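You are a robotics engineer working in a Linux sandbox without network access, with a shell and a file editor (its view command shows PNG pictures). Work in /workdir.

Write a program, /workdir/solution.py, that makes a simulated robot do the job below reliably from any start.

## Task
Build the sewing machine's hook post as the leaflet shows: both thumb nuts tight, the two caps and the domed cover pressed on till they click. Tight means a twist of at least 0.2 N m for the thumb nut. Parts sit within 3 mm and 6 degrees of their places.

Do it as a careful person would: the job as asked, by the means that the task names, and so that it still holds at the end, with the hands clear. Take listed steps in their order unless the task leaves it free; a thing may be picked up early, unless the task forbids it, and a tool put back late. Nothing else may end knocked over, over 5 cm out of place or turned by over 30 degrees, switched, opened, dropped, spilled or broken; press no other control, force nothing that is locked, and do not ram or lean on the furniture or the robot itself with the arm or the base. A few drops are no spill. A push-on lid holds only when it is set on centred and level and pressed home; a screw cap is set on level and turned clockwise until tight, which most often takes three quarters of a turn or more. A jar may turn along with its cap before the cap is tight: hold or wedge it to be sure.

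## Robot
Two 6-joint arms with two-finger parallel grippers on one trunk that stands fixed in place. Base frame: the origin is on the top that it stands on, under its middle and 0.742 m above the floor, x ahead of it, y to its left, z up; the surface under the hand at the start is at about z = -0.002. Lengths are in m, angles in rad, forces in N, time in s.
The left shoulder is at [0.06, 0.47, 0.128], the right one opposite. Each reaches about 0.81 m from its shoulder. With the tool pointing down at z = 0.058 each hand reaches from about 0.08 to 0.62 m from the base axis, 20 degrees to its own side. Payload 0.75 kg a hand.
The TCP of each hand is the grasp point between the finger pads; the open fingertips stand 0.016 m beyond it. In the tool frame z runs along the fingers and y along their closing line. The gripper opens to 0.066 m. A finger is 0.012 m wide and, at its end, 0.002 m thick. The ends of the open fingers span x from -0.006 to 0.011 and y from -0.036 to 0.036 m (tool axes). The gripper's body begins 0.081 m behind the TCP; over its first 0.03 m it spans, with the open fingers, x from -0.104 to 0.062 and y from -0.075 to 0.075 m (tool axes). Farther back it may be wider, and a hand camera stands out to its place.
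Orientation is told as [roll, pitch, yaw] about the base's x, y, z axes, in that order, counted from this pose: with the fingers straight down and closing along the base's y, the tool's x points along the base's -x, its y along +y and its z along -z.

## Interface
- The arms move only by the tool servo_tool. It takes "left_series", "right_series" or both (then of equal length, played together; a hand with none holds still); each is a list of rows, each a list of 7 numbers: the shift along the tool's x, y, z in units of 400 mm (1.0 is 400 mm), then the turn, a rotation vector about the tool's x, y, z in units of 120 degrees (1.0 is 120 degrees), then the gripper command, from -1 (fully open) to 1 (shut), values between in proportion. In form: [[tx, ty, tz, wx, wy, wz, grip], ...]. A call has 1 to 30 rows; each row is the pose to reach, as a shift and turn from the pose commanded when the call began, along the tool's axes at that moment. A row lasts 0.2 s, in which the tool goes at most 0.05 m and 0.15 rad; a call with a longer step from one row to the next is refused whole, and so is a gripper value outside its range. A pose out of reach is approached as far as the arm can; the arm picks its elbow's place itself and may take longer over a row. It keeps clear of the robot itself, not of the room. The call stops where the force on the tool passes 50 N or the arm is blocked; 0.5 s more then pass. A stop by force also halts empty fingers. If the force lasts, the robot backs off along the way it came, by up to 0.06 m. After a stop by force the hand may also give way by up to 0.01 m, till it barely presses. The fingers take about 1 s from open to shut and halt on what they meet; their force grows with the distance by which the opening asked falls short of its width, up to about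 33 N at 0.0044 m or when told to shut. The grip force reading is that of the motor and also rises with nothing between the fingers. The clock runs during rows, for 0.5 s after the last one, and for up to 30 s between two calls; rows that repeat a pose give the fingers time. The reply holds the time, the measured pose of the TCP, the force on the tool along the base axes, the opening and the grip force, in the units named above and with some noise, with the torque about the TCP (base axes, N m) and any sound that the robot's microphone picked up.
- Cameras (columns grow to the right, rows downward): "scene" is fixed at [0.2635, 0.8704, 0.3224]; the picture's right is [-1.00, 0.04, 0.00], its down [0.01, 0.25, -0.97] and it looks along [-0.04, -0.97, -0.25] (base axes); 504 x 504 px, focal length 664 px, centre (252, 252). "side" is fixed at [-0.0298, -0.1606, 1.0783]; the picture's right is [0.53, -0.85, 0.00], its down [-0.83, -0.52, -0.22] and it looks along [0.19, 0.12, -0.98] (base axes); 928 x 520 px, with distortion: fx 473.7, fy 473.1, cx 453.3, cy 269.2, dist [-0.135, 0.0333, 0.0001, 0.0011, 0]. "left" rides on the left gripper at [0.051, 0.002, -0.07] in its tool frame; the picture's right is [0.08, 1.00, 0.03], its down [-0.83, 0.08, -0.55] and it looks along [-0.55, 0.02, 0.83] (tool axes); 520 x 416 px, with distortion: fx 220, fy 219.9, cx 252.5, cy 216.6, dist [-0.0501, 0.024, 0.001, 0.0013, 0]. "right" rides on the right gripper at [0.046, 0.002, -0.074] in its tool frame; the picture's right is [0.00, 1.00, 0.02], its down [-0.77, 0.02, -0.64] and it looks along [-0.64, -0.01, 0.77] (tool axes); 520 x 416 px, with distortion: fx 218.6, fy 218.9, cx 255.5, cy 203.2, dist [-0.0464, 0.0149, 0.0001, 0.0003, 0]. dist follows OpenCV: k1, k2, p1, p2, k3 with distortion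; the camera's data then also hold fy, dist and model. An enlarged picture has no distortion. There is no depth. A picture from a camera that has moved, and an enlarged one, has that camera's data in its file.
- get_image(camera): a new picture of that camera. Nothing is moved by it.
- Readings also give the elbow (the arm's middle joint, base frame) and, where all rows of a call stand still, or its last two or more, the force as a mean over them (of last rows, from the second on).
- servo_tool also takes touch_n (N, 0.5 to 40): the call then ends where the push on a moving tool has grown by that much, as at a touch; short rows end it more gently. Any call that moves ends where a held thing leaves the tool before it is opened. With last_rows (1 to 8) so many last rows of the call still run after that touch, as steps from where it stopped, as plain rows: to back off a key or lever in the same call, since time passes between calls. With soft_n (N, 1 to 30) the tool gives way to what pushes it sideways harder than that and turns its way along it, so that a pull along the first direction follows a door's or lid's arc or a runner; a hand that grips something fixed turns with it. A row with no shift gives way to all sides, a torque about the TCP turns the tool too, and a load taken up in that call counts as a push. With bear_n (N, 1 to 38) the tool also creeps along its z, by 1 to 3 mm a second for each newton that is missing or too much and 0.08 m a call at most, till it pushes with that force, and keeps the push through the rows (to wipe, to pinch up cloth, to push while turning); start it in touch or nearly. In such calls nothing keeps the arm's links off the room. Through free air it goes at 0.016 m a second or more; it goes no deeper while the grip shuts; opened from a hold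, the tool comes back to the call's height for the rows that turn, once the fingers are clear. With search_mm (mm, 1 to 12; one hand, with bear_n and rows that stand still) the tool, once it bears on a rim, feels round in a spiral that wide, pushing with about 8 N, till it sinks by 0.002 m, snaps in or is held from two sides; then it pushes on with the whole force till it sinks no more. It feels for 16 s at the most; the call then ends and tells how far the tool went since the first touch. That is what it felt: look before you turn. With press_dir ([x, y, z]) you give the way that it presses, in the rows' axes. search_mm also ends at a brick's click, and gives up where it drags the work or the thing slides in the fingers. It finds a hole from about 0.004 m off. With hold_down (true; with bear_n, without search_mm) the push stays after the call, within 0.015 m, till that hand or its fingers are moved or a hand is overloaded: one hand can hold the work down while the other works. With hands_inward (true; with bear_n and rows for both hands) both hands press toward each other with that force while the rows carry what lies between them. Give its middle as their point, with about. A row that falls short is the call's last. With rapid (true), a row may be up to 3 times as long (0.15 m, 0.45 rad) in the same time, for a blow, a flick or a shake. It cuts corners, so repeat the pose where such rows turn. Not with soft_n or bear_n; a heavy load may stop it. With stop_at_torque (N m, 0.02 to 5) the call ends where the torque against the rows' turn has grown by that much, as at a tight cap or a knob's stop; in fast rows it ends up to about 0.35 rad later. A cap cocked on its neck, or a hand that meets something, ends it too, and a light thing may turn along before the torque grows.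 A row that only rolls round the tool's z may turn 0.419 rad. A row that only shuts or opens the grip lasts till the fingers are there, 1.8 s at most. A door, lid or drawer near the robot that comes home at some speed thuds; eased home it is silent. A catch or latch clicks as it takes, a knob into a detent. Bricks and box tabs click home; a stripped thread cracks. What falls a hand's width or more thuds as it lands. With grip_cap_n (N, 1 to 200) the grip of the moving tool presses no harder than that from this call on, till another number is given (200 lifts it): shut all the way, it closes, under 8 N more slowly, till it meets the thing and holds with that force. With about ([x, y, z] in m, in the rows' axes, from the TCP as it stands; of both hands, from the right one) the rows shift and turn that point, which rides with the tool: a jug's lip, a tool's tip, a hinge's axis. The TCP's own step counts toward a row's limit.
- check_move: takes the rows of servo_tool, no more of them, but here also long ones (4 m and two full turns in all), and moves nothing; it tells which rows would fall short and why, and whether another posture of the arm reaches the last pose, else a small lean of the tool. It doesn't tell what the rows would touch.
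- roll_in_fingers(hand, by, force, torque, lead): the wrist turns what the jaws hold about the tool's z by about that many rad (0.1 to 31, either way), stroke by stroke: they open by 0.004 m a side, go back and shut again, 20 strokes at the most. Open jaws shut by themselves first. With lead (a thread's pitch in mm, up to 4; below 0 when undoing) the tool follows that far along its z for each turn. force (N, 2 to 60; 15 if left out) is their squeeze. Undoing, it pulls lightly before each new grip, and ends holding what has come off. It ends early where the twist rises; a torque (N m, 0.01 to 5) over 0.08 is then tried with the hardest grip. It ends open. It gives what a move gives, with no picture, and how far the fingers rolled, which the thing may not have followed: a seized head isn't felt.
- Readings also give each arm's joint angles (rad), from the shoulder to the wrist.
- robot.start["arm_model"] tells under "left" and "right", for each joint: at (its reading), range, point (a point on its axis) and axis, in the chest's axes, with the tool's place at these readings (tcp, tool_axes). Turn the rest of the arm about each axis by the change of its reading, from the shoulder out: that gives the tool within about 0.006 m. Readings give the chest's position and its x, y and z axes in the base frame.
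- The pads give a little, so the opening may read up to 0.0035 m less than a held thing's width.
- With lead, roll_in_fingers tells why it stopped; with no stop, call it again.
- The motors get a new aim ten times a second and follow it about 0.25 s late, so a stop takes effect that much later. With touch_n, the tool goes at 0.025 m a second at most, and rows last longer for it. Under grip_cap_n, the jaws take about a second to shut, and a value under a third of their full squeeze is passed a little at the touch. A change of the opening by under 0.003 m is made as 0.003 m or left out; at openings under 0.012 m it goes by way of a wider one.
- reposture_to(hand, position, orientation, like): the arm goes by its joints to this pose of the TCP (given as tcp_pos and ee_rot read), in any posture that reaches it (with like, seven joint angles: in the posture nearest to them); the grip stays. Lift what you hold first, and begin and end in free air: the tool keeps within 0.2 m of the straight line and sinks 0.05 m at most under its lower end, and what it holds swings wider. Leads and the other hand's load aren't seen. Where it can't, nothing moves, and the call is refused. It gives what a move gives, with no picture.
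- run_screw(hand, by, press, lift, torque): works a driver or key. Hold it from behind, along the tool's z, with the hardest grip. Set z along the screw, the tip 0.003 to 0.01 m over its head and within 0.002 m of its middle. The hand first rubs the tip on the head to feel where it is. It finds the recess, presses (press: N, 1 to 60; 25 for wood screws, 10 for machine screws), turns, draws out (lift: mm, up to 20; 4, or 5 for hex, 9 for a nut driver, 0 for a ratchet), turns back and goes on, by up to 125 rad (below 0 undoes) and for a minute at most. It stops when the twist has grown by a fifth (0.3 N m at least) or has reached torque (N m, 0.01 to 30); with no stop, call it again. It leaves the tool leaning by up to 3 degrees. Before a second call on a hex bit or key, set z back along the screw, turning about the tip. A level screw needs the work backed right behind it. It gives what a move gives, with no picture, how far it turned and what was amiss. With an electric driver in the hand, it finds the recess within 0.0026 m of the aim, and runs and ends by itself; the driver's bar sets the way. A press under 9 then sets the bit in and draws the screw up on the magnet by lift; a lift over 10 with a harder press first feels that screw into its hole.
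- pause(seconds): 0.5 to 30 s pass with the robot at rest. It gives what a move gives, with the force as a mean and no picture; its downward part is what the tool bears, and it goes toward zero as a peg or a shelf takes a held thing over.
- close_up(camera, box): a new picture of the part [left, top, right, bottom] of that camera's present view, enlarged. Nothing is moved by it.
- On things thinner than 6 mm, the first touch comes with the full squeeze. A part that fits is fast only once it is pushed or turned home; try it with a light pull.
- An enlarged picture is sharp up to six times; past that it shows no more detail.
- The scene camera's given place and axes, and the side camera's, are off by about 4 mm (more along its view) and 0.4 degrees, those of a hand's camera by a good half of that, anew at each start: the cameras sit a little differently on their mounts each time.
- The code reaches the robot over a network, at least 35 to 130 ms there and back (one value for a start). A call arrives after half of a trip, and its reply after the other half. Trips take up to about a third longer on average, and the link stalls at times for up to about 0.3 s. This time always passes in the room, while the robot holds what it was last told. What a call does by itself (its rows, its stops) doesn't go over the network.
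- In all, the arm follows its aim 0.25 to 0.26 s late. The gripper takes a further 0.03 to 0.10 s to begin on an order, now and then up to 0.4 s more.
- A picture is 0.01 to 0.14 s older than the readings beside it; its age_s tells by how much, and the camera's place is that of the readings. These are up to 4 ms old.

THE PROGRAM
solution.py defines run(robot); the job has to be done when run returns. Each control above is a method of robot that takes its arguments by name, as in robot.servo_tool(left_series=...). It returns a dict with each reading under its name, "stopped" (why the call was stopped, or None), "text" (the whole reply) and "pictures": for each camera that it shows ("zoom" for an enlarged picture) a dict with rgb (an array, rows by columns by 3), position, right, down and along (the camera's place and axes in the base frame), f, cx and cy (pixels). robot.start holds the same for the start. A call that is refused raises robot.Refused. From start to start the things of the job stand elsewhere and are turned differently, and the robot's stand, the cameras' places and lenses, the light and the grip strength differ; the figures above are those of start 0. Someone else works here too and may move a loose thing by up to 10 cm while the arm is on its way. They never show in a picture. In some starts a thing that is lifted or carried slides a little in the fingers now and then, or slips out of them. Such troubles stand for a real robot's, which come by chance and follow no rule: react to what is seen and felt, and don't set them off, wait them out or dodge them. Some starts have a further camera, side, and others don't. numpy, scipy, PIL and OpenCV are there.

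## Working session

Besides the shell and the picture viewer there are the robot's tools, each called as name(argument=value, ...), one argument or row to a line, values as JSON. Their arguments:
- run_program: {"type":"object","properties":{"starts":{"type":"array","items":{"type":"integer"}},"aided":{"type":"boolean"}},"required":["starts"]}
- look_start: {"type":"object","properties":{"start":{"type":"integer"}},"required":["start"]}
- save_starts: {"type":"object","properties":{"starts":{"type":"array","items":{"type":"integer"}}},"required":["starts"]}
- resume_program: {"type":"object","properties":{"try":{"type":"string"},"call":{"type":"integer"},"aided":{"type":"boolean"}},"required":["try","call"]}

Start 0 reads:
time_s: 0.0
left_tcp_pos: [0.349, 0.049, 0.2258]
left_ee_rot: [0.014, 0.012, -0.007]
left_force: [0.4, -1.4, -0.2]
left_ft_torque: [0.02, -0.02, 0.01]
left_width: 0.0659
left_grip_force: 0.1
left_joint angles: [0.969, 0.654, 0.0, 0.59, 0.003, 1.915, 0.962]
left_elbow: [0.19, 0.2809, 0.33]
right_tcp_pos: [0.3651, -0.3072, 0.2489]
right_ee_rot: [-0.009, 0.011, 0.002]
right_force: [-0.7, 0.1, -0.2]
right_ft_torque: [0.04, 0.05, 0.03]
right_width: 0.0659
right_grip_force: 0.0
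right_joint angles: [0.492, -0.035, 0.0, 1.543, -0.003, 1.648, 0.49]
right_elbow: [0.1029, -0.447, 0.4301]
chest position: [-0.0, -0.0001, 0.128]
chest axes: [[1.0, 0.0004, 0.0], [-0.0004, 1.0, 0.0], [0.0, 0.0, 1.0]]
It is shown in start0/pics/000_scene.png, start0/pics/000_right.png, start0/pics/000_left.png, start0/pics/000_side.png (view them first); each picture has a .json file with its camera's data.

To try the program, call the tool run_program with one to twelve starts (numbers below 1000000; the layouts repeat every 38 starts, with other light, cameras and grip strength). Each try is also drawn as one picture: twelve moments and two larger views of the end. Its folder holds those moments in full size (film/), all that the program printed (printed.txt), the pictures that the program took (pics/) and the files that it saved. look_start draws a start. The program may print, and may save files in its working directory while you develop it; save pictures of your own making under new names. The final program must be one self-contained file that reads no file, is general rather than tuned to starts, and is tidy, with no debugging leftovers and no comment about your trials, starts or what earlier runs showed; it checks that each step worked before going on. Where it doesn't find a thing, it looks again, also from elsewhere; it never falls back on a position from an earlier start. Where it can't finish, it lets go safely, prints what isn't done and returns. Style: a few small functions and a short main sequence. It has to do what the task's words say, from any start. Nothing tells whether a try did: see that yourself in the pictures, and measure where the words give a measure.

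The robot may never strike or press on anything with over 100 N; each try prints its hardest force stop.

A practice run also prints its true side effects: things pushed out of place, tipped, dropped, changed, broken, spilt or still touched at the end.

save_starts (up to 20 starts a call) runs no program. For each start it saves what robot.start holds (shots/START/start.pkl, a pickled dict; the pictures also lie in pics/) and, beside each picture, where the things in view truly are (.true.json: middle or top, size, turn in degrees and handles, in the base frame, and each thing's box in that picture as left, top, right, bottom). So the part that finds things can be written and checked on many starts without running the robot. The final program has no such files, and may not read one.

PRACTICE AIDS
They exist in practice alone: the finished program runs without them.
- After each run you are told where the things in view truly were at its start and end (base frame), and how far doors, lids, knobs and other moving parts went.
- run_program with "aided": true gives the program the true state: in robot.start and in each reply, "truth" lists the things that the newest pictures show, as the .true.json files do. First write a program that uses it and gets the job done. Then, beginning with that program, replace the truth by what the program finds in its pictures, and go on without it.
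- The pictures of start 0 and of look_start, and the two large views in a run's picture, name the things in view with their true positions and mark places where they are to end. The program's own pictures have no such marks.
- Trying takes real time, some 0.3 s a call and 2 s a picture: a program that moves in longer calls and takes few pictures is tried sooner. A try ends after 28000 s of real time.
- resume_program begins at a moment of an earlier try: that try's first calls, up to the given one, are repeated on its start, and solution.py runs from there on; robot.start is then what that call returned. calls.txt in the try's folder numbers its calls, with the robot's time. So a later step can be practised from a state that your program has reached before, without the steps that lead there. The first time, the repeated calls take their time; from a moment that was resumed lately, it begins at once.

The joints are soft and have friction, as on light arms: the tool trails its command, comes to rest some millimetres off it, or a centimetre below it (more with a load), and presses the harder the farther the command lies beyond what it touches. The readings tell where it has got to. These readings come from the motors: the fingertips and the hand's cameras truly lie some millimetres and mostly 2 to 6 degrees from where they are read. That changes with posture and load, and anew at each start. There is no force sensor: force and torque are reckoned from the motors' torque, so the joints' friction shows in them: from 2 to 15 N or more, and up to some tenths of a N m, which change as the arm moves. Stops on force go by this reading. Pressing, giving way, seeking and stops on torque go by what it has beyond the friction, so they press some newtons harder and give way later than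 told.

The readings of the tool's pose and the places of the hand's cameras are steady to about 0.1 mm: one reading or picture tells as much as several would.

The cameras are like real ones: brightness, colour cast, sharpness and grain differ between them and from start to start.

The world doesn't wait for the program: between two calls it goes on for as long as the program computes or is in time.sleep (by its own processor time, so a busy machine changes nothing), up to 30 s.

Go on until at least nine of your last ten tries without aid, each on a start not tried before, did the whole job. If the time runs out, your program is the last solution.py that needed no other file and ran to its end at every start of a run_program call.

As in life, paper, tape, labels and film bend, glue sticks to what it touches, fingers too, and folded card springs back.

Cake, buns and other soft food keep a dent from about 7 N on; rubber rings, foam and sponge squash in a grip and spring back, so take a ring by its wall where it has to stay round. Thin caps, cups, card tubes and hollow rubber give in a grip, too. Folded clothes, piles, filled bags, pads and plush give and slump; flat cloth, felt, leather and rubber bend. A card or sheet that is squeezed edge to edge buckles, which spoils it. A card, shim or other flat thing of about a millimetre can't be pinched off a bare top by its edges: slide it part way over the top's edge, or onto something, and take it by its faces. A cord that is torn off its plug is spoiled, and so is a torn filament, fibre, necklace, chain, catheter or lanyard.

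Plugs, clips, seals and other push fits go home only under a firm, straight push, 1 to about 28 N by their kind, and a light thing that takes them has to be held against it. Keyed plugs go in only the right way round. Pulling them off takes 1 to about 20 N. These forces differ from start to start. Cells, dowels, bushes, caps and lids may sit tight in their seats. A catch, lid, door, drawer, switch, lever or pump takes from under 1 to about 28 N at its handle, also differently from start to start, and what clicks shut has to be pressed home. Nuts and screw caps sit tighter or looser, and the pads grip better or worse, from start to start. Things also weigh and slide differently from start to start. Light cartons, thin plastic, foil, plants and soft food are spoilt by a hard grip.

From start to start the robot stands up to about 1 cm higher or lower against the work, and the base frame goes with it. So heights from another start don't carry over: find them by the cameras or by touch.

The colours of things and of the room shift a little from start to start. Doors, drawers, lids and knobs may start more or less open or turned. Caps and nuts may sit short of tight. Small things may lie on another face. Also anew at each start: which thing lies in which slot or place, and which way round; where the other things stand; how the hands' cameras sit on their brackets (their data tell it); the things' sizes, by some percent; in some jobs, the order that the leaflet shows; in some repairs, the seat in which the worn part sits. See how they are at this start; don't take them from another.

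```bash
cd /workdir; ls -laR . | head -50; cat start0/pics/*.json
```

```text
.:
total 16
drwxr-xr-x  4 agent agent 4096 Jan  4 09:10 .
drwxr-xr-x 22 root  root  4096 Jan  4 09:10 ..
drwxr-xr-x  2 agent agent 4096 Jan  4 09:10 pics
drwxr-xr-x  3 agent agent 4096 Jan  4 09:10 start0

./pics:
total 8
drwxr-xr-x 2 agent agent 4096 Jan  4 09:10 .
drwxr-xr-x 4 agent agent 4096 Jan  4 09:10 ..

./start0:
total 12
drwxr-xr-x 3 agent agent 4096 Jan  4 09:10 .
drwxr-xr-x 4 agent agent 4096 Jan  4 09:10 ..
drwxr-xr-x 2 agent agent 4096 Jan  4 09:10 pics

./start0/pics:
total 1584
drwxr-xr-x 2 agent agent   4096 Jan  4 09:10 .
drwxr-xr-x 3 agent agent   4096 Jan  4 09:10 ..
-rw-r--r-- 1 agent agent    273 Jan  1  1970 000_left.json
-rw-r--r-- 1 agent agent 288367 Jan  1  1970 000_left.png
-rw-r--r-- 1 agent agent    277 Jan  1  1970 000_right.json
-rw-r--r-- 1 agent agent 294945 Jan  1  1970 000_right.png
-rw-r--r-- 1 agent agent    198 Jan  1  1970 000_scene.json
-rw-r--r-- 1 agent agent 365128 Jan  1  1970 000_scene.png
-rw-r--r-- 1 agent agent    276 Jan  1  1970 000_side.json
-rw-r--r-- 1 agent agent 636962 Jan  1  1970 000_side.png
{"position": [0.2998, 0.0508, 0.2972], "right": [-0.076, 0.997, -0.0125], "down": [0.8366, 0.0706, 0.5432], "along": [0.5424, 0.0308, -0.8395], "f": 220.0, "cx": 252.5, "cy": 216.6, "fy": 219.9, "dist": [-0.0501, 0.024, 0.001, 0.0013, 0], "model": "radial", "age_s": 0.047}{"position": [0.3185, -0.3041, 0.323], "right": [-0.0068, 0.9995, -0.0292], "down": [0.7752, 0.0237, 0.6314], "along": [0.6317, -0.0183, -0.775], "f": 218.6, "cx": 255.5, "cy": 203.2, "fy": 218.9, "dist": [-0.0464, 0.0149, 0.0001, 0.0003, 0], "model": "radial", "age_s": 0.038}{"position": [0.2635, 0.8704, 0.3224], "right": [-0.9993, 0.0373, 0.0], "down": [0.0095, 0.2541, -0.9671],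 "along": [-0.0361, -0.9664, -0.2543], "f": 663.5, "cx": 252.0, "cy": 252.0, "age_s": 0.069}{"position": [-0.0298, -0.1606, 1.0783], "right": [0.5292, -0.8485, 0.0], "down": [-0.8278, -0.5163, -0.2193], "along": [0.1861, 0.116, -0.9757], "f": 473.7, "cx": 453.3, "cy": 269.2, "fy": 473.1, "dist": [-0.135, 0.0333, 0.0001, 0.0011, 0], "model": "radial", "age_s": 0.071}
```

View /workdir/start0/pics/000_scene.png

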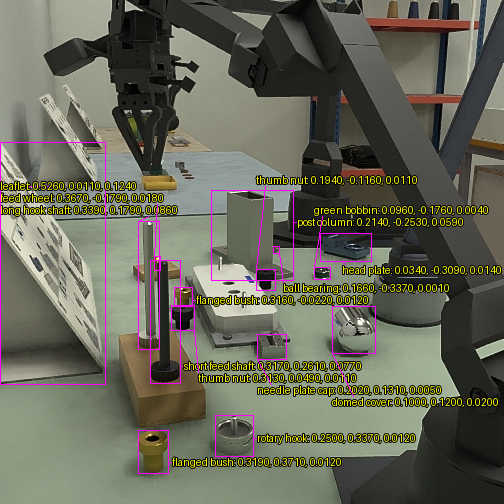

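View /workdir/start0/pics/000_right.png

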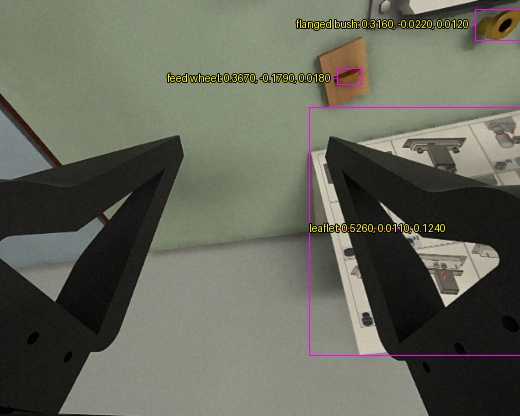

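View /workdir/start0/pics/000_left.png

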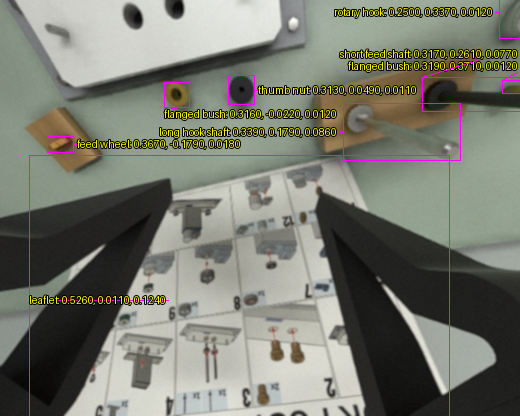

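View /workdir/start0/pics/000_side.png

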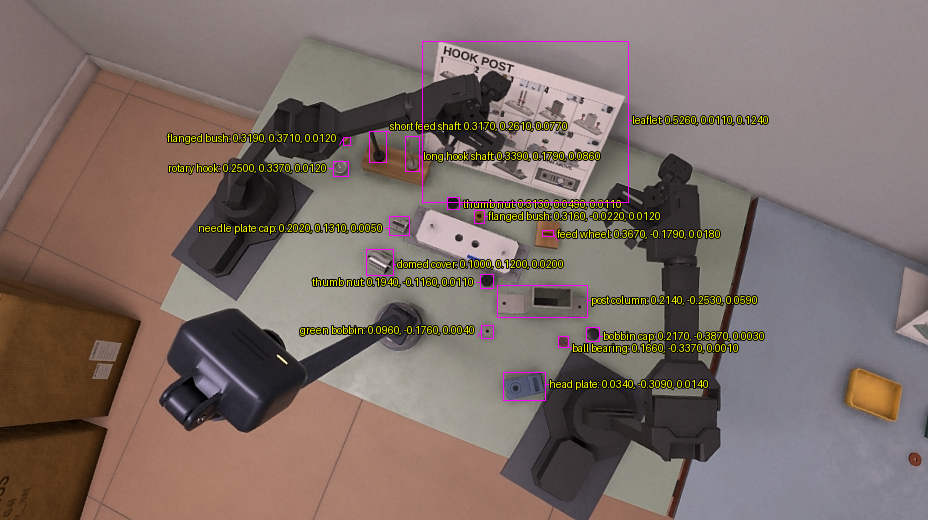

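save_starts(
  starts=[0,1,2,3,4,5,6,7,8,9,10,11,12,13,14,15,16,17,18,19],
)

```text
shots/0: start.pkl, pics/000_scene.true.json, pics/000_right.true.json, pics/000_left.true.json, pics/000_side.true.json
shots/1: start.pkl, pics/000_scene.true.json, pics/000_right.true.json, pics/000_left.true.json, pics/000_side.true.json
shots/2: start.pkl, pics/000_scene.true.json, pics/000_right.true.json, pics/000_left.true.json, pics/000_side.true.json
shots/3: start.pkl, pics/000_scene.true.json, pics/000_right.true.json, pics/000_left.true.json, pics/000_side.true.json
shots/4: start.pkl, pics/000_scene.true.json, pics/000_right.true.json, pics/000_left.true.json, pics/000_side.true.json
shots/5: start.pkl, pics/000_scene.true.json, pics/000_right.true.json, pics/000_left.true.json, pics/000_side.true.json
shots/6: start.pkl, pics/000_scene.true.json, pics/000_right.true.json, pics/000_left.true.json, pics/000_side.true.json
shots/7: start.pkl, pics/000_scene.true.json, pics/000_right.true.json, pics/000_left.true.json, pics/000_side.true.json
shots/8: start.pkl, pics/000_scene.true.json, pics/000_right.true.json, pics/000_left.true.json, pics/000_side.true.json
shots/9: start.pkl, pics/000_scene.true.json, pics/000_right.true.json, pics/000_left.true.json, pics/000_side.true.json
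shots/10: start.pkl, pics/000_scene.true.json, pics/000_right.true.json, pics/000_left.true.json, pics/000_side.true.json
shots/11: start.pkl, pics/000_scene.true.json, pics/000_right.true.json, pics/000_left.true.json, pics/000_side.true.json
shots/12: start.pkl, pics/000_scene.true.json, pics/000_right.true.json, pics/000_left.true.json, pics/000_side.true.json
shots/13: start.pkl, pics/000_scene.true.json, pics/000_right.true.json, pics/000_left.true.json, pics/000_side.true.json
shots/14: start.pkl, pics/000_scene.true.json, pics/000_right.true.json, pics/000_left.true.json, pics/000_side.true.json
shots/15: start.pkl, pics/000_scene.true.json, pics/000_right.true.json, pics/000_left.true.json, pics/000_side.true.json
shots/16: start.pkl, pics/000_scene.true.json, pics/000_right.true.json, pics/000_left.true.json, pics/000_side.true.json
shots/17: start.pkl, pics/000_scene.true.json, pics/000_right.true.json, pics/000_left.true.json, pics/000_side.true.json
shots/18: start.pkl, pics/000_scene.true.json, pics/000_right.true.json, pics/000_left.true.json, pics/000_side.true.json
shots/19: start.pkl, pics/000_scene.true.json, pics/000_right.true.json, pics/000_left.true.json, pics/000_side.true.json
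```

```bash
cd /workdir; nproc; free -g; python3 -c "import numpy, scipy, cv2, PIL, sys; print(sys.version, numpy.__version__, scipy.__version__, cv2.__version__, PIL.__version__)"; pip list 2>/dev/null | head -80; which gcc g++ cc clang
```

```text
2
               total        used        free      shared  buff/cache   available
Mem:               3           0           3           0           0           3
Swap:              0           0           0
3.13.15 (main, Aug  5 2026, 12:25:43) [GCC 15.3.0] 2.3.5 1.16.1 4.12.0 12.3.0which: no gcc in (/usr/local/sbin:/usr/local/bin:/usr/sbin:/usr/bin:/sbin:/bin)
which: no g++ in (/usr/local/sbin:/usr/local/bin:/usr/sbin:/usr/bin:/sbin:/bin)
which: no cc in (/usr/local/sbin:/usr/local/bin:/usr/sbin:/usr/bin:/sbin:/bin)
which: no clang in (/usr/local/sbin:/usr/local/bin:/usr/sbin:/usr/bin:/sbin:/bin)
```

save_starts(
  starts=[20,21,22,23,24,25,26,27,28,29,30,31,32,33,34,35,36,37],
)

```text
shots/20: start.pkl, pics/000_scene.true.json, pics/000_right.true.json, pics/000_left.true.json, pics/000_side.true.json
shots/21: start.pkl, pics/000_scene.true.json, pics/000_right.true.json, pics/000_left.true.json, pics/000_side.true.json
shots/22: start.pkl, pics/000_scene.true.json, pics/000_right.true.json, pics/000_left.true.json, pics/000_side.true.json
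shots/23: start.pkl, pics/000_scene.true.json, pics/000_right.true.json, pics/000_left.true.json, pics/000_side.true.json
shots/24: start.pkl, pics/000_scene.true.json, pics/000_right.true.json, pics/000_left.true.json, pics/000_side.true.json
shots/25: start.pkl, pics/000_scene.true.json, pics/000_right.true.json, pics/000_left.true.json, pics/000_side.true.json
shots/26: start.pkl, pics/000_scene.true.json, pics/000_right.true.json, pics/000_left.true.json, pics/000_side.true.json
shots/27: start.pkl, pics/000_scene.true.json, pics/000_right.true.json, pics/000_left.true.json, pics/000_side.true.json
shots/28: start.pkl, pics/000_scene.true.json, pics/000_right.true.json, pics/000_left.true.json, pics/000_side.true.json
shots/29: start.pkl, pics/000_scene.true.json, pics/000_right.true.json, pics/000_left.true.json, pics/000_side.true.json
shots/30: start.pkl, pics/000_scene.true.json, pics/000_right.true.json, pics/000_left.true.json, pics/000_side.true.json
shots/31: start.pkl, pics/000_scene.true.json, pics/000_right.true.json, pics/000_left.true.json, pics/000_side.true.json
shots/32: start.pkl, pics/000_scene.true.json, pics/000_right.true.json, pics/000_left.true.json, pics/000_side.true.json
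shots/33: start.pkl, pics/000_scene.true.json, pics/000_right.true.json, pics/000_left.true.json, pics/000_side.true.json
shots/34: start.pkl, pics/000_scene.true.json, pics/000_right.true.json, pics/000_left.true.json, pics/000_side.true.json
shots/35: start.pkl, pics/000_scene.true.json, pics/000_right.true.json, pics/000_left.true.json, pics/000_side.true.json
shots/36: start.pkl, pics/000_scene.true.json, pics/000_right.true.json, pics/000_left.true.json, pics/000_side.true.json
shots/37: start.pkl, pics/000_scene.true.json, pics/000_right.true.json, pics/000_left.true.json, pics/000_side.true.json
```

```bash
cd /workdir; ls shots/0/pics; python3 -c "
import pickle, json
s=pickle.load(open('shots/0/start.pkl','rb'))
for k,v in s.items():
    if k!='pictures': print(k, v)
for k,v in s['pictures'].items(): print(k, {a:(b if a!='rgb' else b.shape) for a,b in v.items()})
d=json.load(open('shots/0/pics/000_side.true.json'))
print(type(d))
for x in (d if isinstance(d,list) else d.items()): print(x)
"; df -h .
```

```text
000_left.json
000_left.png
000_left.true.json
000_right.json
000_right.png
000_right.true.json
000_scene.json
000_scene.png
000_scene.true.json
000_side.json
000_side.png
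000_side.true.json
stopped None
text time_s: 0.0
left_tcp_pos: [0.349, 0.049, 0.2258]
left_ee_rot: [0.014, 0.012, -0.007]
left_force: [0.4, -1.4, -0.2]
left_ft_torque: [0.02, -0.02, 0.01]
left_width: 0.0659
left_grip_force: 0.1
left_joint angles: [0.969, 0.654, 0.0, 0.59, 0.003, 1.915, 0.962]
left_elbow: [0.19, 0.2809, 0.33]
right_tcp_pos: [0.3651, -0.3072, 0.2489]
right_ee_rot: [-0.009, 0.011, 0.002]
right_force: [-0.7, 0.1, -0.2]
right_ft_torque: [0.04, 0.05, 0.03]
right_width: 0.0659
right_grip_force: 0.0
right_joint angles: [0.492, -0.035, 0.0, 1.543, -0.003, 1.648, 0.49]
right_elbow: [0.1029, -0.447, 0.4301]
chest position: [-0.0, -0.0001, 0.128]
chest axes: [[1.0, 0.0004, 0.0], [-0.0004, 1.0, 0.0], [0.0, 0.0, 1.0]]
time_s 0.0
left_tcp_pos [0.349, 0.049, 0.2258]
left_ee_rot [0.014, 0.012, -0.007]
left_force [0.4, -1.4, -0.2]
left_ft_torque [0.02, -0.02, 0.01]
left_width 0.0659
left_grip_force 0.1
left_joint angles [0.969, 0.654, 0.0, 0.59, 0.003, 1.915, 0.962]
left_elbow [0.19, 0.2809, 0.33]
right_tcp_pos [0.3651, -0.3072, 0.2489]
right_ee_rot [-0.009, 0.011, 0.002]
right_force [-0.7, 0.1, -0.2]
right_ft_torque [0.04, 0.05, 0.03]
right_width 0.0659
right_grip_force 0.0
right_joint angles [0.492, -0.035, 0.0, 1.543, -0.003, 1.648, 0.49]
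right_elbow [0.1029, -0.447, 0.4301]
chest position [-0.0, -0.0001, 0.128]
chest axes [[1.0, 0.0004, 0.0], [-0.0004, 1.0, 0.0], [0.0, 0.0, 1.0]]
arm_model {'left': {'at': [0.96866, 0.65502, 0.0, 0.59044, 0.00314, 1.91428, 0.96237], 'range': [[-3.05433, 3.05433], [-1.81514, 1.22173], [0.0, 0.0], [0.03491, 3.10669], [-3.05433, 3.05433], [-1.8326, 2.19911], [-3.05433, 3.05433]], 'point': [[0.06, 0.47, -0.048], [0.06, 0.47, 0.0], [0.06, 0.47, 0.0], [0.1902, 0.2805, 0.2017], [0.2976, 0.1243, 0.2656], [0.3512, 0.0462, 0.2976], [0.3499, 0.0476, 0.1928]], 'axis': [[0.0, 0.0, -1.0], [0.8242, 0.5663, 0.0], [0.0, 0.0, 0.0], [0.8242, 0.5663, 0.0], [-0.5366, 0.7809, -0.3197], [0.8247, 0.5655, -0.003], [0.0126, -0.0132, 0.9998]], 'slides': [False, False, False, False, False, False, False], 'tcp': [0.3488, 0.0488, 0.0979], 'tool_axes': [[-0.9999, 0.0066, 0.0119], [0.0067, 0.9999, 0.0131], [-0.0118, 0.0132, -0.9998]]}, 'right': {'at': [0.49218, -0.03526, 0.0, 1.54374, -0.00314, 1.64689, 0.49044], 'range': [[-3.05433, 3.05433], [-1.81514, 1.22173], [0.0, 0.0], [0.03491, 3.10669], [-3.05433, 3.05433], [-1.8326, 2.19911], [-3.05433, 3.05433]], 'point': [[0.06, -0.47, -0.048], [0.06, -0.47, 0.0], [0.06, -0.47, 0.0], [0.1031, -0.4469, 0.302], [0.279, -0.3526, 0.3144], [0.367, -0.3054, 0.3207], [0.3659, -0.3064, 0.2159]], 'axis': [[0.0, 0.0, 1.0], [-0.4725, 0.8813, 0.0], [0.0, 0.0, 0.0], [-0.4725, 0.8813, 0.0], [0.8796, 0.4716, 0.0624], [-0.4723, 0.8814, -0.0032], [-0.0106, -0.0093, -0.9999]], 'slides': [False, False, False, False, False, False, False], 'tcp': [0.365, -0.3073, 0.1209], 'tool_axes': [[-1.0, -0.0007, 0.0098], [-0.0008, 1.0, -0.0093], [-0.0098, -0.0093, -0.9999]]}}
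scene {'position': array([0.2635, 0.8704, 0.3224]), 'right': array([-0.9993,  0.0373,  0.    ]), 'down': array([ 0.0095,  0.2541, -0.9671]), 'along': array([-0.0361, -0.9664, -0.2543]), 'f': 663.5, 'cx': 252.0, 'cy': 252.0, 'age_s': 0.069, 'rgb': (504, 504, 3)}
right {'position': array([ 0.3185, -0.3041,  0.323 ]), 'right': array([-0.0068,  0.9995, -0.0292]), 'down': array([0.7752, 0.0237, 0.6314]), 'along': array([ 0.6317, -0.0183, -0.775 ]), 'f': 218.6, 'cx': 255.5, 'cy': 203.2, 'fy': 218.9, 'dist': array([-0.0464,  0.0149,  0.0001,  0.0003,  0.    ]), 'model': 'radial', 'age_s': 0.038, 'rgb': (416, 520, 3)}
left {'position': array([0.2998, 0.0508, 0.2972]), 'right': array([-0.076 ,  0.997 , -0.0125]), 'down': array([0.8366, 0.0706, 0.5432]), 'along': array([ 0.5424,  0.0308, -0.8395]), 'f': 220.0, 'cx': 252.5, 'cy': 216.6, 'fy': 219.9, 'dist': array([-0.0501,  0.024 ,  0.001 ,  0.0013,  0.    ]), 'model': 'radial', 'age_s': 0.047, 'rgb': (416, 520, 3)}
side {'position': array([-0.0298, -0.1606,  1.0783]), 'right': array([ 0.5292, -0.8485,  0.    ]), 'down': array([-0.8278, -0.5163, -0.2193]), 'along': array([ 0.1861,  0.116 , -0.9757]), 'f': 473.7, 'cx': 453.3, 'cy': 269.2, 'fy': 473.1, 'dist': array([-1.35e-01,  3.33e-02,  1.00e-04,  1.10e-03,  0.00e+00]), 'model': 'radial', 'age_s': 0.071, 'rgb': (520, 928, 3)}
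<class 'dict'>
('time_s', 0.0)
('things', [{'name': 'flanged bush', 'centre': [0.319, 0.371, 0.012], 'size': [0.025, 0.025, 0.029], 'yaw': -135.0, 'tilt': 0, 'foot_top_z': [-0.002, 0.026], 'box': [343, 137, 350, 145]}, {'name': 'short feed shaft', 'centre': [0.317, 0.261, 0.077], 'size': [0.029, 0.029, 0.145], 'yaw': -124.0, 'tilt': 0, 'foot_top_z': [0.004, 0.149], 'box': [369, 131, 386, 162]}, {'name': 'flanged bush', 'centre': [0.316, -0.022, 0.012], 'size': [0.025, 0.025, 0.029], 'yaw': -38.0, 'tilt': 0, 'foot_top_z': [-0.002, 0.026], 'box': [474, 210, 484, 223]}, {'name': 'long hook shaft', 'centre': [0.339, 0.179, 0.086], 'size': [0.029, 0.029, 0.165], 'yaw': -115.0, 'tilt': 0, 'foot_top_z': [0.004, 0.169], 'box': [405, 136, 419, 171]}, {'name': 'post column', 'centre': [0.214, -0.253, 0.059], 'size': [0.207, 0.045, 0.123], 'yaw': 119.0, 'tilt': 0, 'foot_top_z': [-0.002, 0.12], 'box': [497, 285, 587, 317]}, {'name': 'head plate', 'centre': [0.034, -0.309, 0.014], 'size': [0.085, 0.045, 0.032], 'yaw': 133.0, 'tilt': 0, 'foot_top_z': [-0.002, 0.03], 'box': [503, 372, 545, 400]}, {'name': 'ball bearing', 'centre': [0.166, -0.337, 0.001], 'size': [0.023, 0.023, 0.007], 'yaw': 112.0, 'tilt': 0, 'foot_top_z': [-0.002, 0.005], 'box': [558, 336, 568, 347]}, {'name': 'rotary hook', 'centre': [0.25, 0.337, 0.012], 'size': [0.034, 0.034, 0.029], 'yaw': 116.0, 'tilt': 0, 'foot_top_z': [-0.002, 0.027], 'box': [333, 161, 348, 176]}, {'name': 'green bobbin', 'centre': [0.096, -0.176, 0.004], 'size': [0.027, 0.027, 0.012], 'yaw': -76.0, 'tilt': 0, 'foot_top_z': [-0.002, 0.009], 'box': [481, 325, 493, 338]}, {'name': 'feed wheel', 'centre': [0.367, -0.179, 0.018], 'size': [0.006, 0.028, 0.028], 'yaw': 24.0, 'tilt': 11, 'foot_top_z': [0.001, 0.034], 'box': [542, 230, 553, 236]}, {'name':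 'thumb nut', 'centre': [0.313, 0.049, 0.011], 'size': [0.029, 0.029, 0.027], 'yaw': -97.0, 'tilt': 0, 'foot_top_z': [-0.002, 0.024], 'box': [447, 197, 459, 209]}, {'name': 'thumb nut', 'centre': [0.194, -0.116, 0.011], 'size': [0.029, 0.029, 0.027], 'yaw': 141.0, 'tilt': 0, 'foot_top_z': [-0.002, 0.024], 'box': [480, 274, 493, 288]}, {'name': 'bobbin cap', 'centre': [0.217, -0.387, 0.003], 'size': [0.029, 0.029, 0.01], 'yaw': 130.0, 'tilt': 0, 'foot_top_z': [-0.002, 0.007], 'box': [586, 327, 599, 341]}, {'name': 'needle plate cap', 'centre': [0.202, 0.131, 0.005], 'size': [0.028, 0.038, 0.015], 'yaw': -174.0, 'tilt': 0, 'foot_top_z': [-0.002, 0.013], 'box': [389, 216, 409, 235]}, {'name': 'domed cover', 'centre': [0.1, 0.12, 0.02], 'size': [0.044, 0.044, 0.056], 'yaw': 92.0, 'tilt': 90, 'foot_top_z': [-0.002, 0.042], 'box': [366, 249, 393, 275]}, {'name': 'leaflet', 'centre': [0.526, 0.011, 0.124], 'size': [0.4, 0.183, 0.253], 'yaw': -77.0, 'tilt': 0, 'foot_top_z': [-0.002, 0.25], 'box': [422, 41, 628, 202]}])
Filesystem      Size  Used Avail Use% Mounted on
/dev/vda        252G  1.6G   80G   2% /
```

```bash
cd /workdir; mkdir -p dev tmp; cat > dev/montage.py <<'E'
import sys, cv2, numpy as np
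def montage(ims, cols, labels=None):
    h=max(i.shape[0] for i in ims); w=max(i.shape[1] for i in ims)
    rows=(len(ims)+cols-1)//cols
    out=np.zeros((rows*h,cols*w,3),np.uint8)
    for k,i in enumerate(ims):
        if i.ndim==2: i=cv2.cvtColor(i,cv2.COLOR_GRAY2BGR)
        r,c=divmod(k,cols); out[r*h:r*h+i.shape[0],c*w:c*w+i.shape[1]]=i
        if labels: cv2.putText(out,str(labels[k]),(c*w+4,r*h+16),0,0.5,(0,255,255),1)
    return out
if __name__=='__main__':
    out,cols,sc=sys.argv[1],int(sys.argv[2]),float(sys.argv[3])
    fs=sys.argv[4:]
    ims=[cv2.resize(cv2.imread(f),None,fx=sc,fy=sc,interpolation=cv2.INTER_AREA if sc<1 else cv2.INTER_CUBIC) for f in fs]
    cv2.imwrite(out,montage(ims,cols,['/'.join(f.split('/')[-3:]).replace('/pics','')[:-4] for f in fs]))
E
python3 dev/montage.py tmp/m1.png 2 1 shots/{1,2,3,4,5,6}/pics/000_side.png
python3 dev/montage.py tmp/m2.png 4 0.9 shots/{1,2,3,4,5,6,7,8}/pics/000_scene.png
python3 - <<'E'
import json,collections
D=collections.defaultdict(list)
for s in range(38):
    seen={}
    for cam in ['side','scene','left','right']:
        for t in json.load(open(f'/workdir/shots/{s}/pics/000_{cam}.true.json'))['things']:
            seen[(t['name'],tuple(t['centre']))]=t
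    for (n,c),t in seen.items(): D[n].append((s,t))
import numpy as np
for n,l in D.items():
    c=np.array([t['centre'] for s,t in l]); z=np.array([t['size'] for s,t in l])
    print(n,len(l),'pos',c.min(0),c.max(0),'size',z.min(0),z.max(0),'tilt',sorted(collections.Counter(t['tilt'] for s,t in l).items()))
E
```

```text
flanged bush 76 pos [ 0.06  -0.256  0.003] [0.573 0.543 0.014] size [0.022 0.022 0.025] [0.025 0.025 0.029] tilt [(0, 76)]
short feed shaft 38 pos [ 0.214 -0.469  0.059] [0.512 0.437 0.078] size [0.025 0.025 0.127] [0.029 0.029 0.146] tilt [(0, 38)]
long hook shaft 38 pos [ 0.245 -0.454  0.068] [0.516 0.362 0.087] size [0.025 0.025 0.144] [0.029 0.029 0.166] tilt [(0, 38)]
post column 38 pos [ 0.089 -0.499  0.044] [0.675 0.407 0.06 ] size [0.181 0.039 0.108] [0.208 0.045 0.123] tilt [(0, 38)]
head plate 38 pos [-0.052 -0.399  0.004] [0.536 0.311 0.016] size [0.075 0.039 0.028] [0.086 0.045 0.032] tilt [(0, 38)]
ball bearing 38 pos [-0.002 -0.555 -0.007] [0.604 0.096 0.004] size [0.021 0.021 0.007] [0.024 0.024 0.008] tilt [(0, 38)]
rotary hook 38 pos [-0.019 -0.313  0.003] [0.594 0.515 0.014] size [0.03  0.03  0.025] [0.034 0.034 0.029] tilt [(0, 38)]
green bobbin 38 pos [-0.022 -0.437 -0.005] [0.492 0.554 0.006] size [0.023 0.023 0.01 ] [0.027 0.027 0.012] tilt [(0, 38)]
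feed wheel 38 pos [ 0.149 -0.395  0.008] [0.471 0.304 0.02 ] size [0.006 0.024 0.024] [0.006 0.028 0.028] tilt [(9, 2), (10, 3), (11, 33)]
thumb nut 76 pos [ 0.024 -0.359  0.002] [0.505 0.582 0.013] size [0.025 0.025 0.023] [0.029 0.029 0.027] tilt [(0, 76)]
bobbin cap 38 pos [ 0.067 -0.56  -0.006] [0.456 0.442 0.005] size [0.025 0.025 0.008] [0.029 0.029 0.01 ] tilt [(0, 38)]
needle plate cap 38 pos [-0.047 -0.391 -0.003] [0.605 0.461 0.008] size [0.024 0.034 0.014] [0.028 0.039 0.016] tilt [(0, 38)]
domed cover 38 pos [ 0.019 -0.375  0.01 ] [0.439 0.375 0.022] size [0.039 0.039 0.049] [0.045 0.045 0.056] tilt [(90, 38)]
leaflet 7 pos [ 0.517 -0.066  0.117] [0.601 0.088 0.135] size [0.397 0.182 0.251] [0.445 0.204 0.281] tilt [(0, 7)]
shaft block 11 pos [ 0.277 -0.427  0.004] [0.413 0.394 0.014] size [0.141 0.056 0.028] [0.16  0.064 0.032] tilt [(0, 11)]
slotted block 20 pos [ 0.203 -0.396 -0.003] [0.471 0.305 0.007] size [0.056 0.047 0.013] [0.064 0.053 0.015] tilt [(0, 20)]
```

View /workdir/tmp/m1.png

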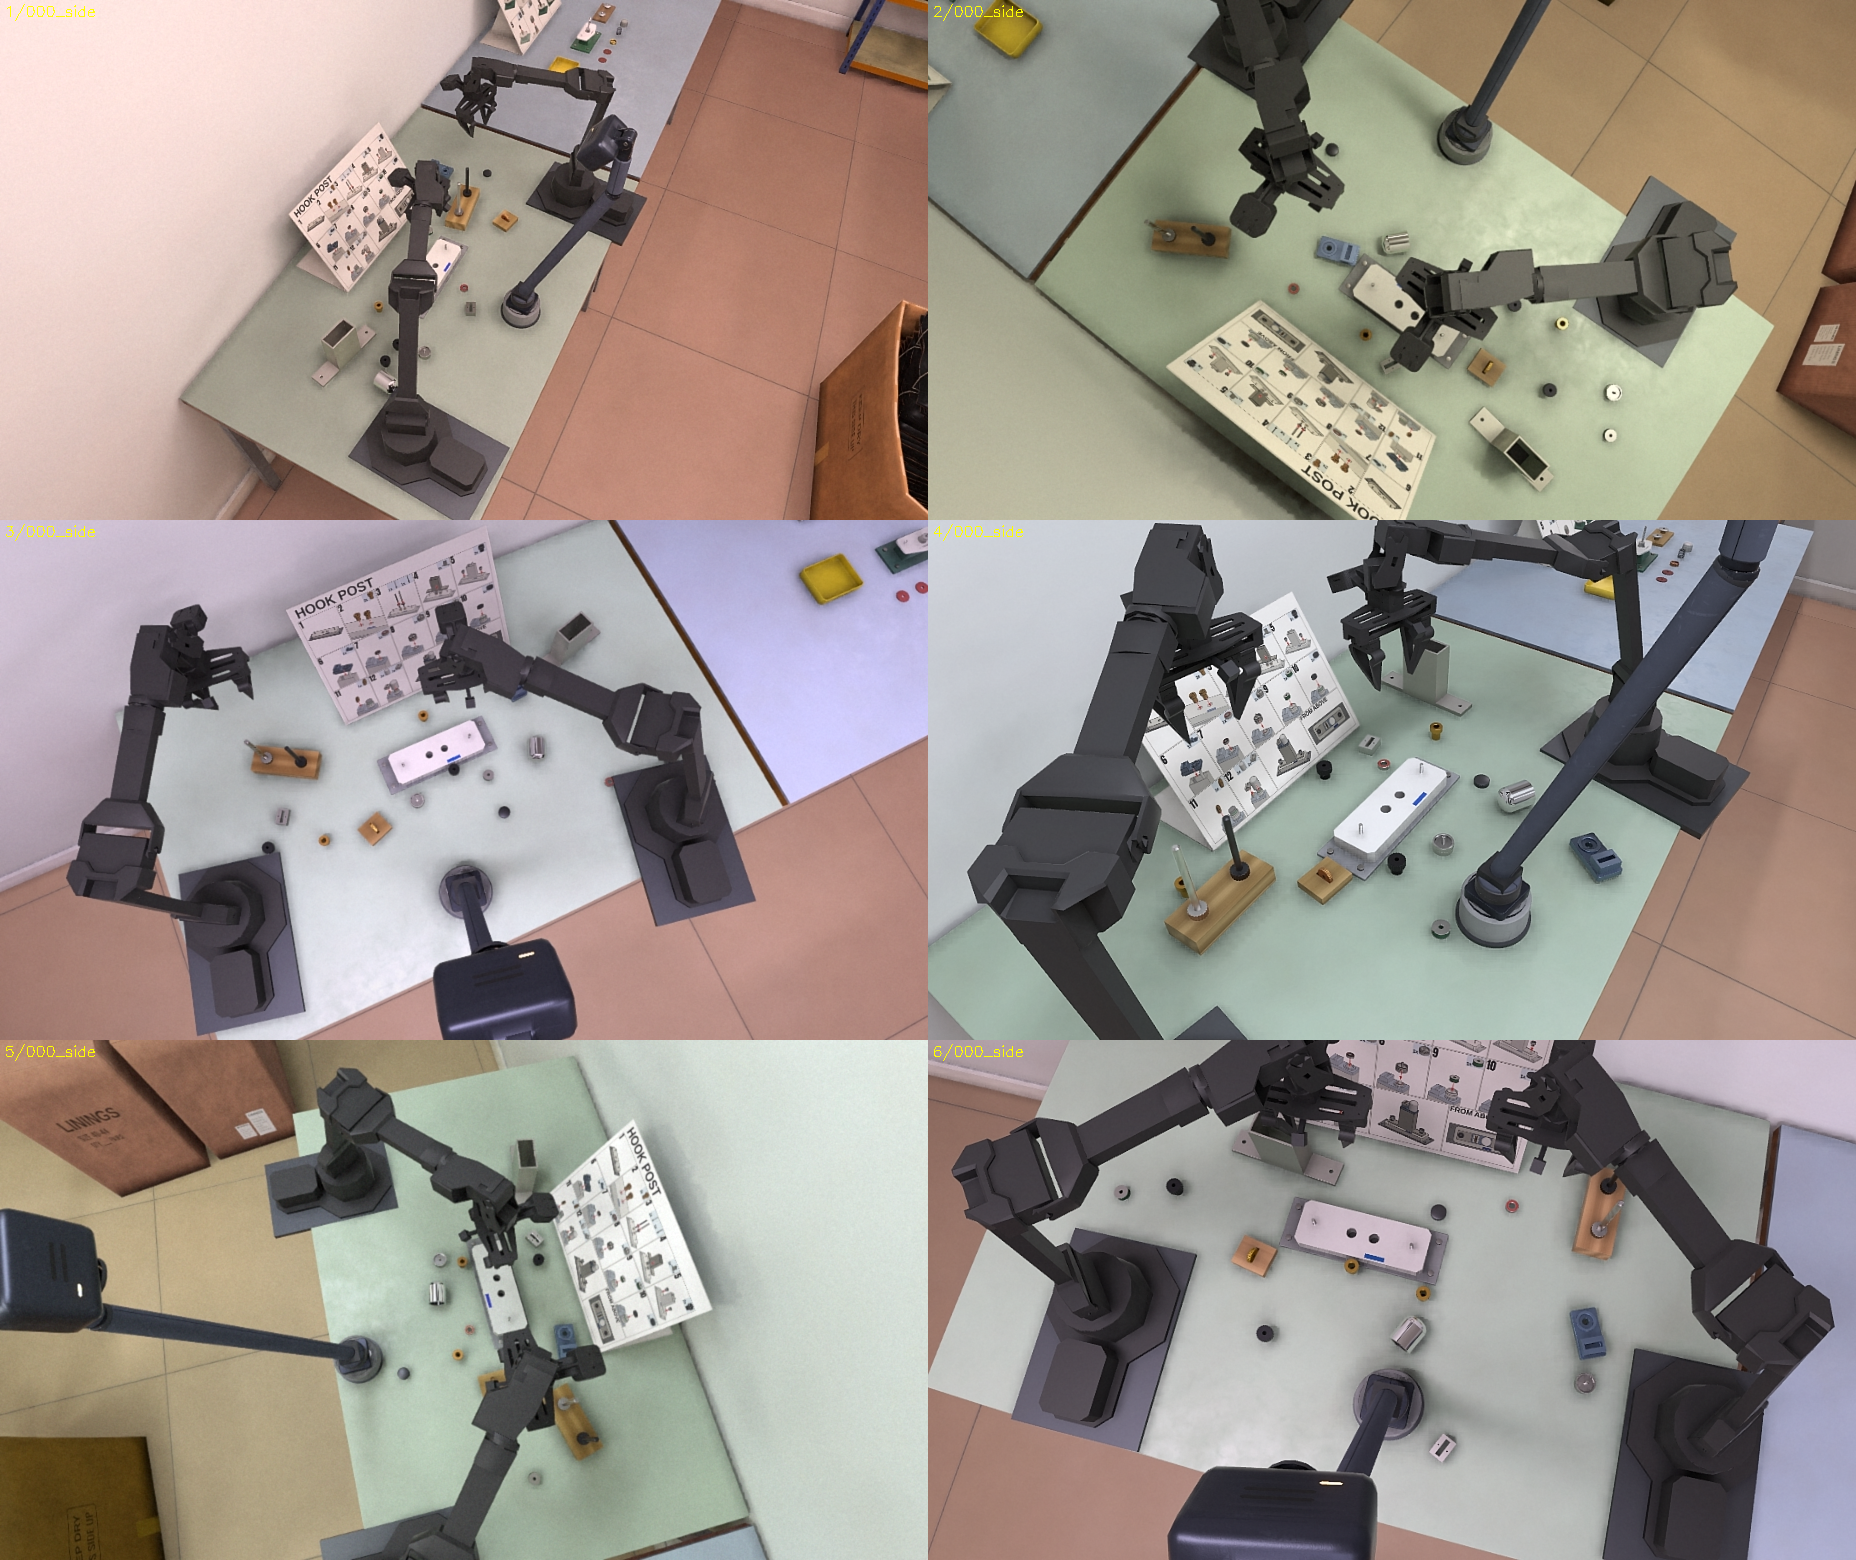

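View /workdir/tmp/m2.png

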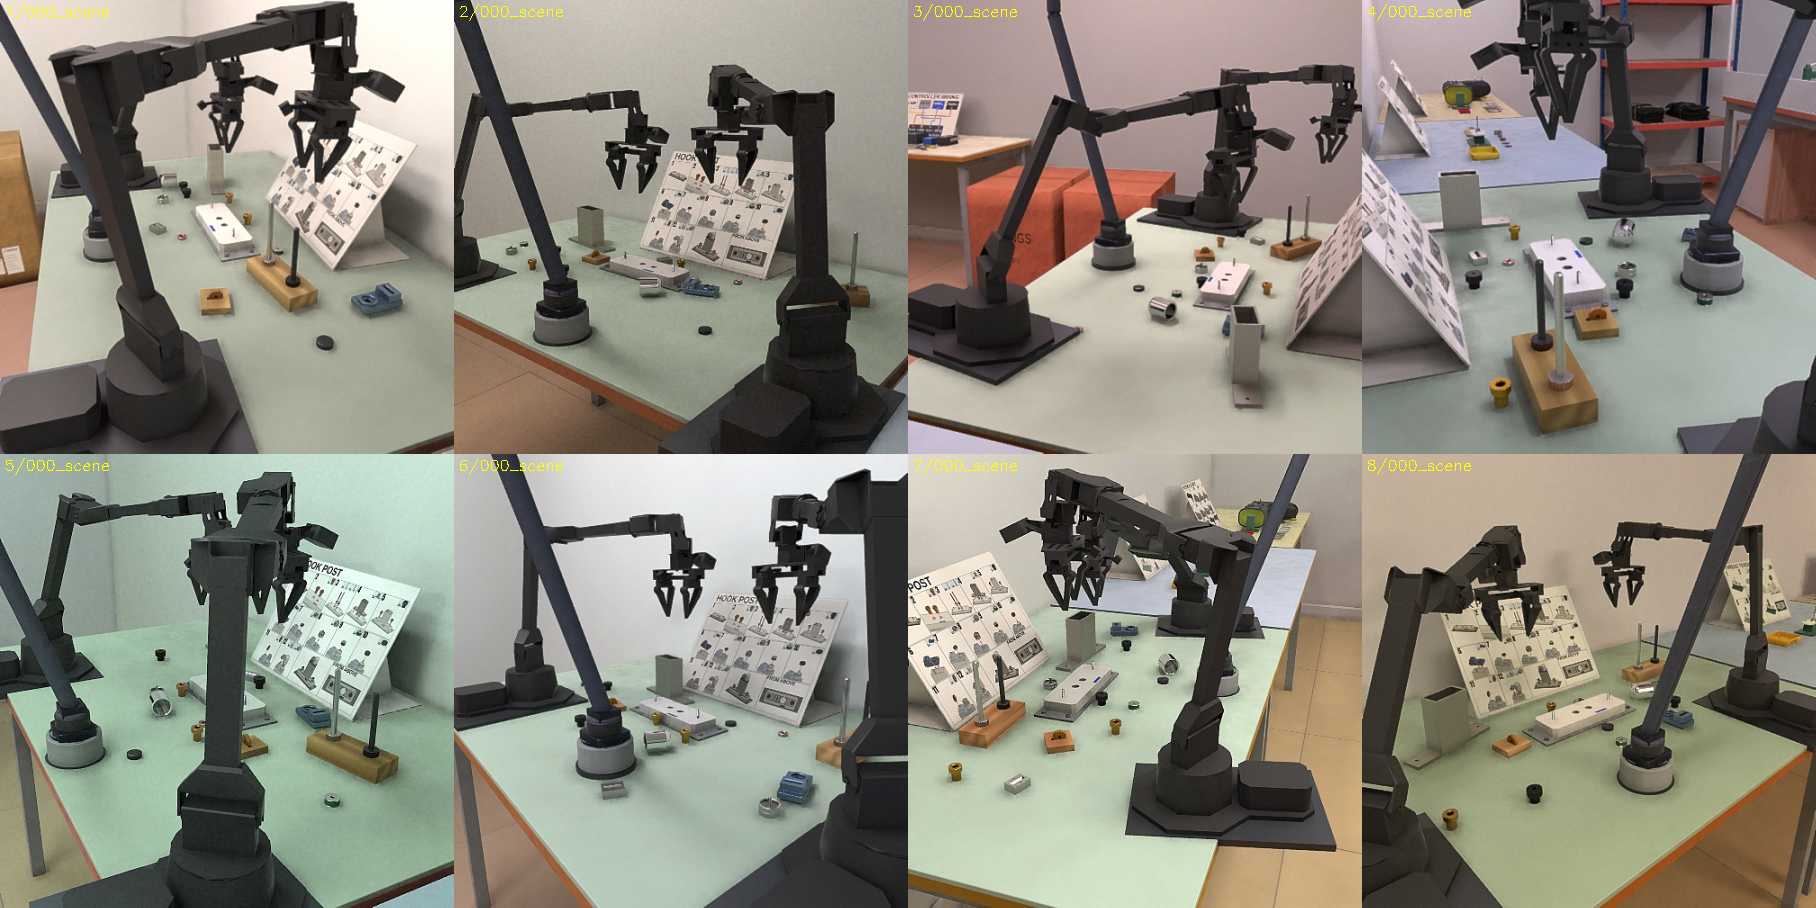

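```bash
cd /workdir; cat > dev/lib0.py <<'E'
import numpy as np, cv2, pickle, time
from scipy.spatial.transform import Rotation as Rot
R0=np.diag([-1.,1,-1])
def rpy2R(r): return Rot.from_euler('xyz',r).as_matrix()@R0
def R2rpy(R): return Rot.from_matrix(R@R0).as_euler('xyz')
class Arm:
    def __init__(s,robot,name):
        s.r=robot; s.n=name; s.last=robot.start
        s.p=np.array(robot.start[name+'_tcp_pos']); s.R=rpy2R(robot.start[name+'_ee_rot']); s.g=-1
    def rows(s,p,R,g,step=0.04,rstep=0.14,hold=0):
        d=s.R.T@(np.array(p)-s.p); w=Rot.from_matrix(s.R.T@R).as_rotvec()
        n=max(1,int(np.ceil(np.linalg.norm(d)/step)),int(np.ceil(np.linalg.norm(w)/rstep)))
        rows=[[*(d*k/n/0.4),*(w*k/n/np.radians(120)),g] for k in range(1,n+1)]
        rows+=rows[-1:]*hold
        return [[float(x) for x in r] for r in rows]
    def go(s,p=None,R=None,g=None,step=0.04,hold=0,**kw):
        p=s.p if p is None else np.array(p,float); R=s.R if R is None else R; g=s.g if g is None else g
        o=s.r.servo_tool(**{s.n+'_series':s.rows(p,R,g,step,hold=hold)},**kw)
        s.p,s.R,s.g,s.last=p,R,g,o
        return o
def save(name,pic): cv2.imwrite(name,pic['rgb'][...,::-1])
E
cat dev/lib0.py > solution.py; cat >> solution.py <<'E'
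def run(robot):
    print([a for a in dir(robot) if not a.startswith('_')])
    L=Arm(robot,'left')
    t=time.time()
    o=L.go([0.30,0.04,0.36],rpy2R([0,-0.35,0.22]))
    print(time.time()-t,o['text'],list(o.keys()),list(o['pictures']))
    print(o.get('truth'))
    t=time.time()
    o=robot.get_image(camera='left'); save('a.png',o['pictures']['left'])
    print(time.time()-t,o['text'])
    t=time.time()
    o=robot.close_up(camera='left',box=[130,0,390,208]); save('b.png',o['pictures']['zoom'])
    print(time.time()-t,o['text'],{a:(b if a!='rgb' else b.shape) for a,b in o['pictures']['zoom'].items()})
    o=robot.close_up(camera='left',box=[200,50,260,110]); save('c.png',o['pictures']['zoom'])
    print(time.time()-t,o['text'],{a:(b if a!='rgb' else b.shape) for a,b in o['pictures']['zoom'].items()})
    o=robot.close_up(camera='left',box=[0,0,520,416]); save('d.png',o['pictures']['zoom'])
    print(time.time()-t,o['text'],{a:(b if a!='rgb' else b.shape) for a,b in o['pictures']['zoom'].items()})
    o=robot.close_up(camera='scene',box=[150,200,350,300]); save('e.png',o['pictures']['zoom'])
    print(time.time()-t,o['text'],{a:(b if a!='rgb' else b.shape) for a,b in o['pictures']['zoom'].items()})
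    o=robot.close_up(camera='side',box=[400,200,560,300]); save('f.png',o['pictures']['zoom'])
    print(time.time()-t,o['text'],{a:(b if a!='rgb' else b.shape) for a,b in o['pictures']['zoom'].items()})
E
```

```text
(no output)
```

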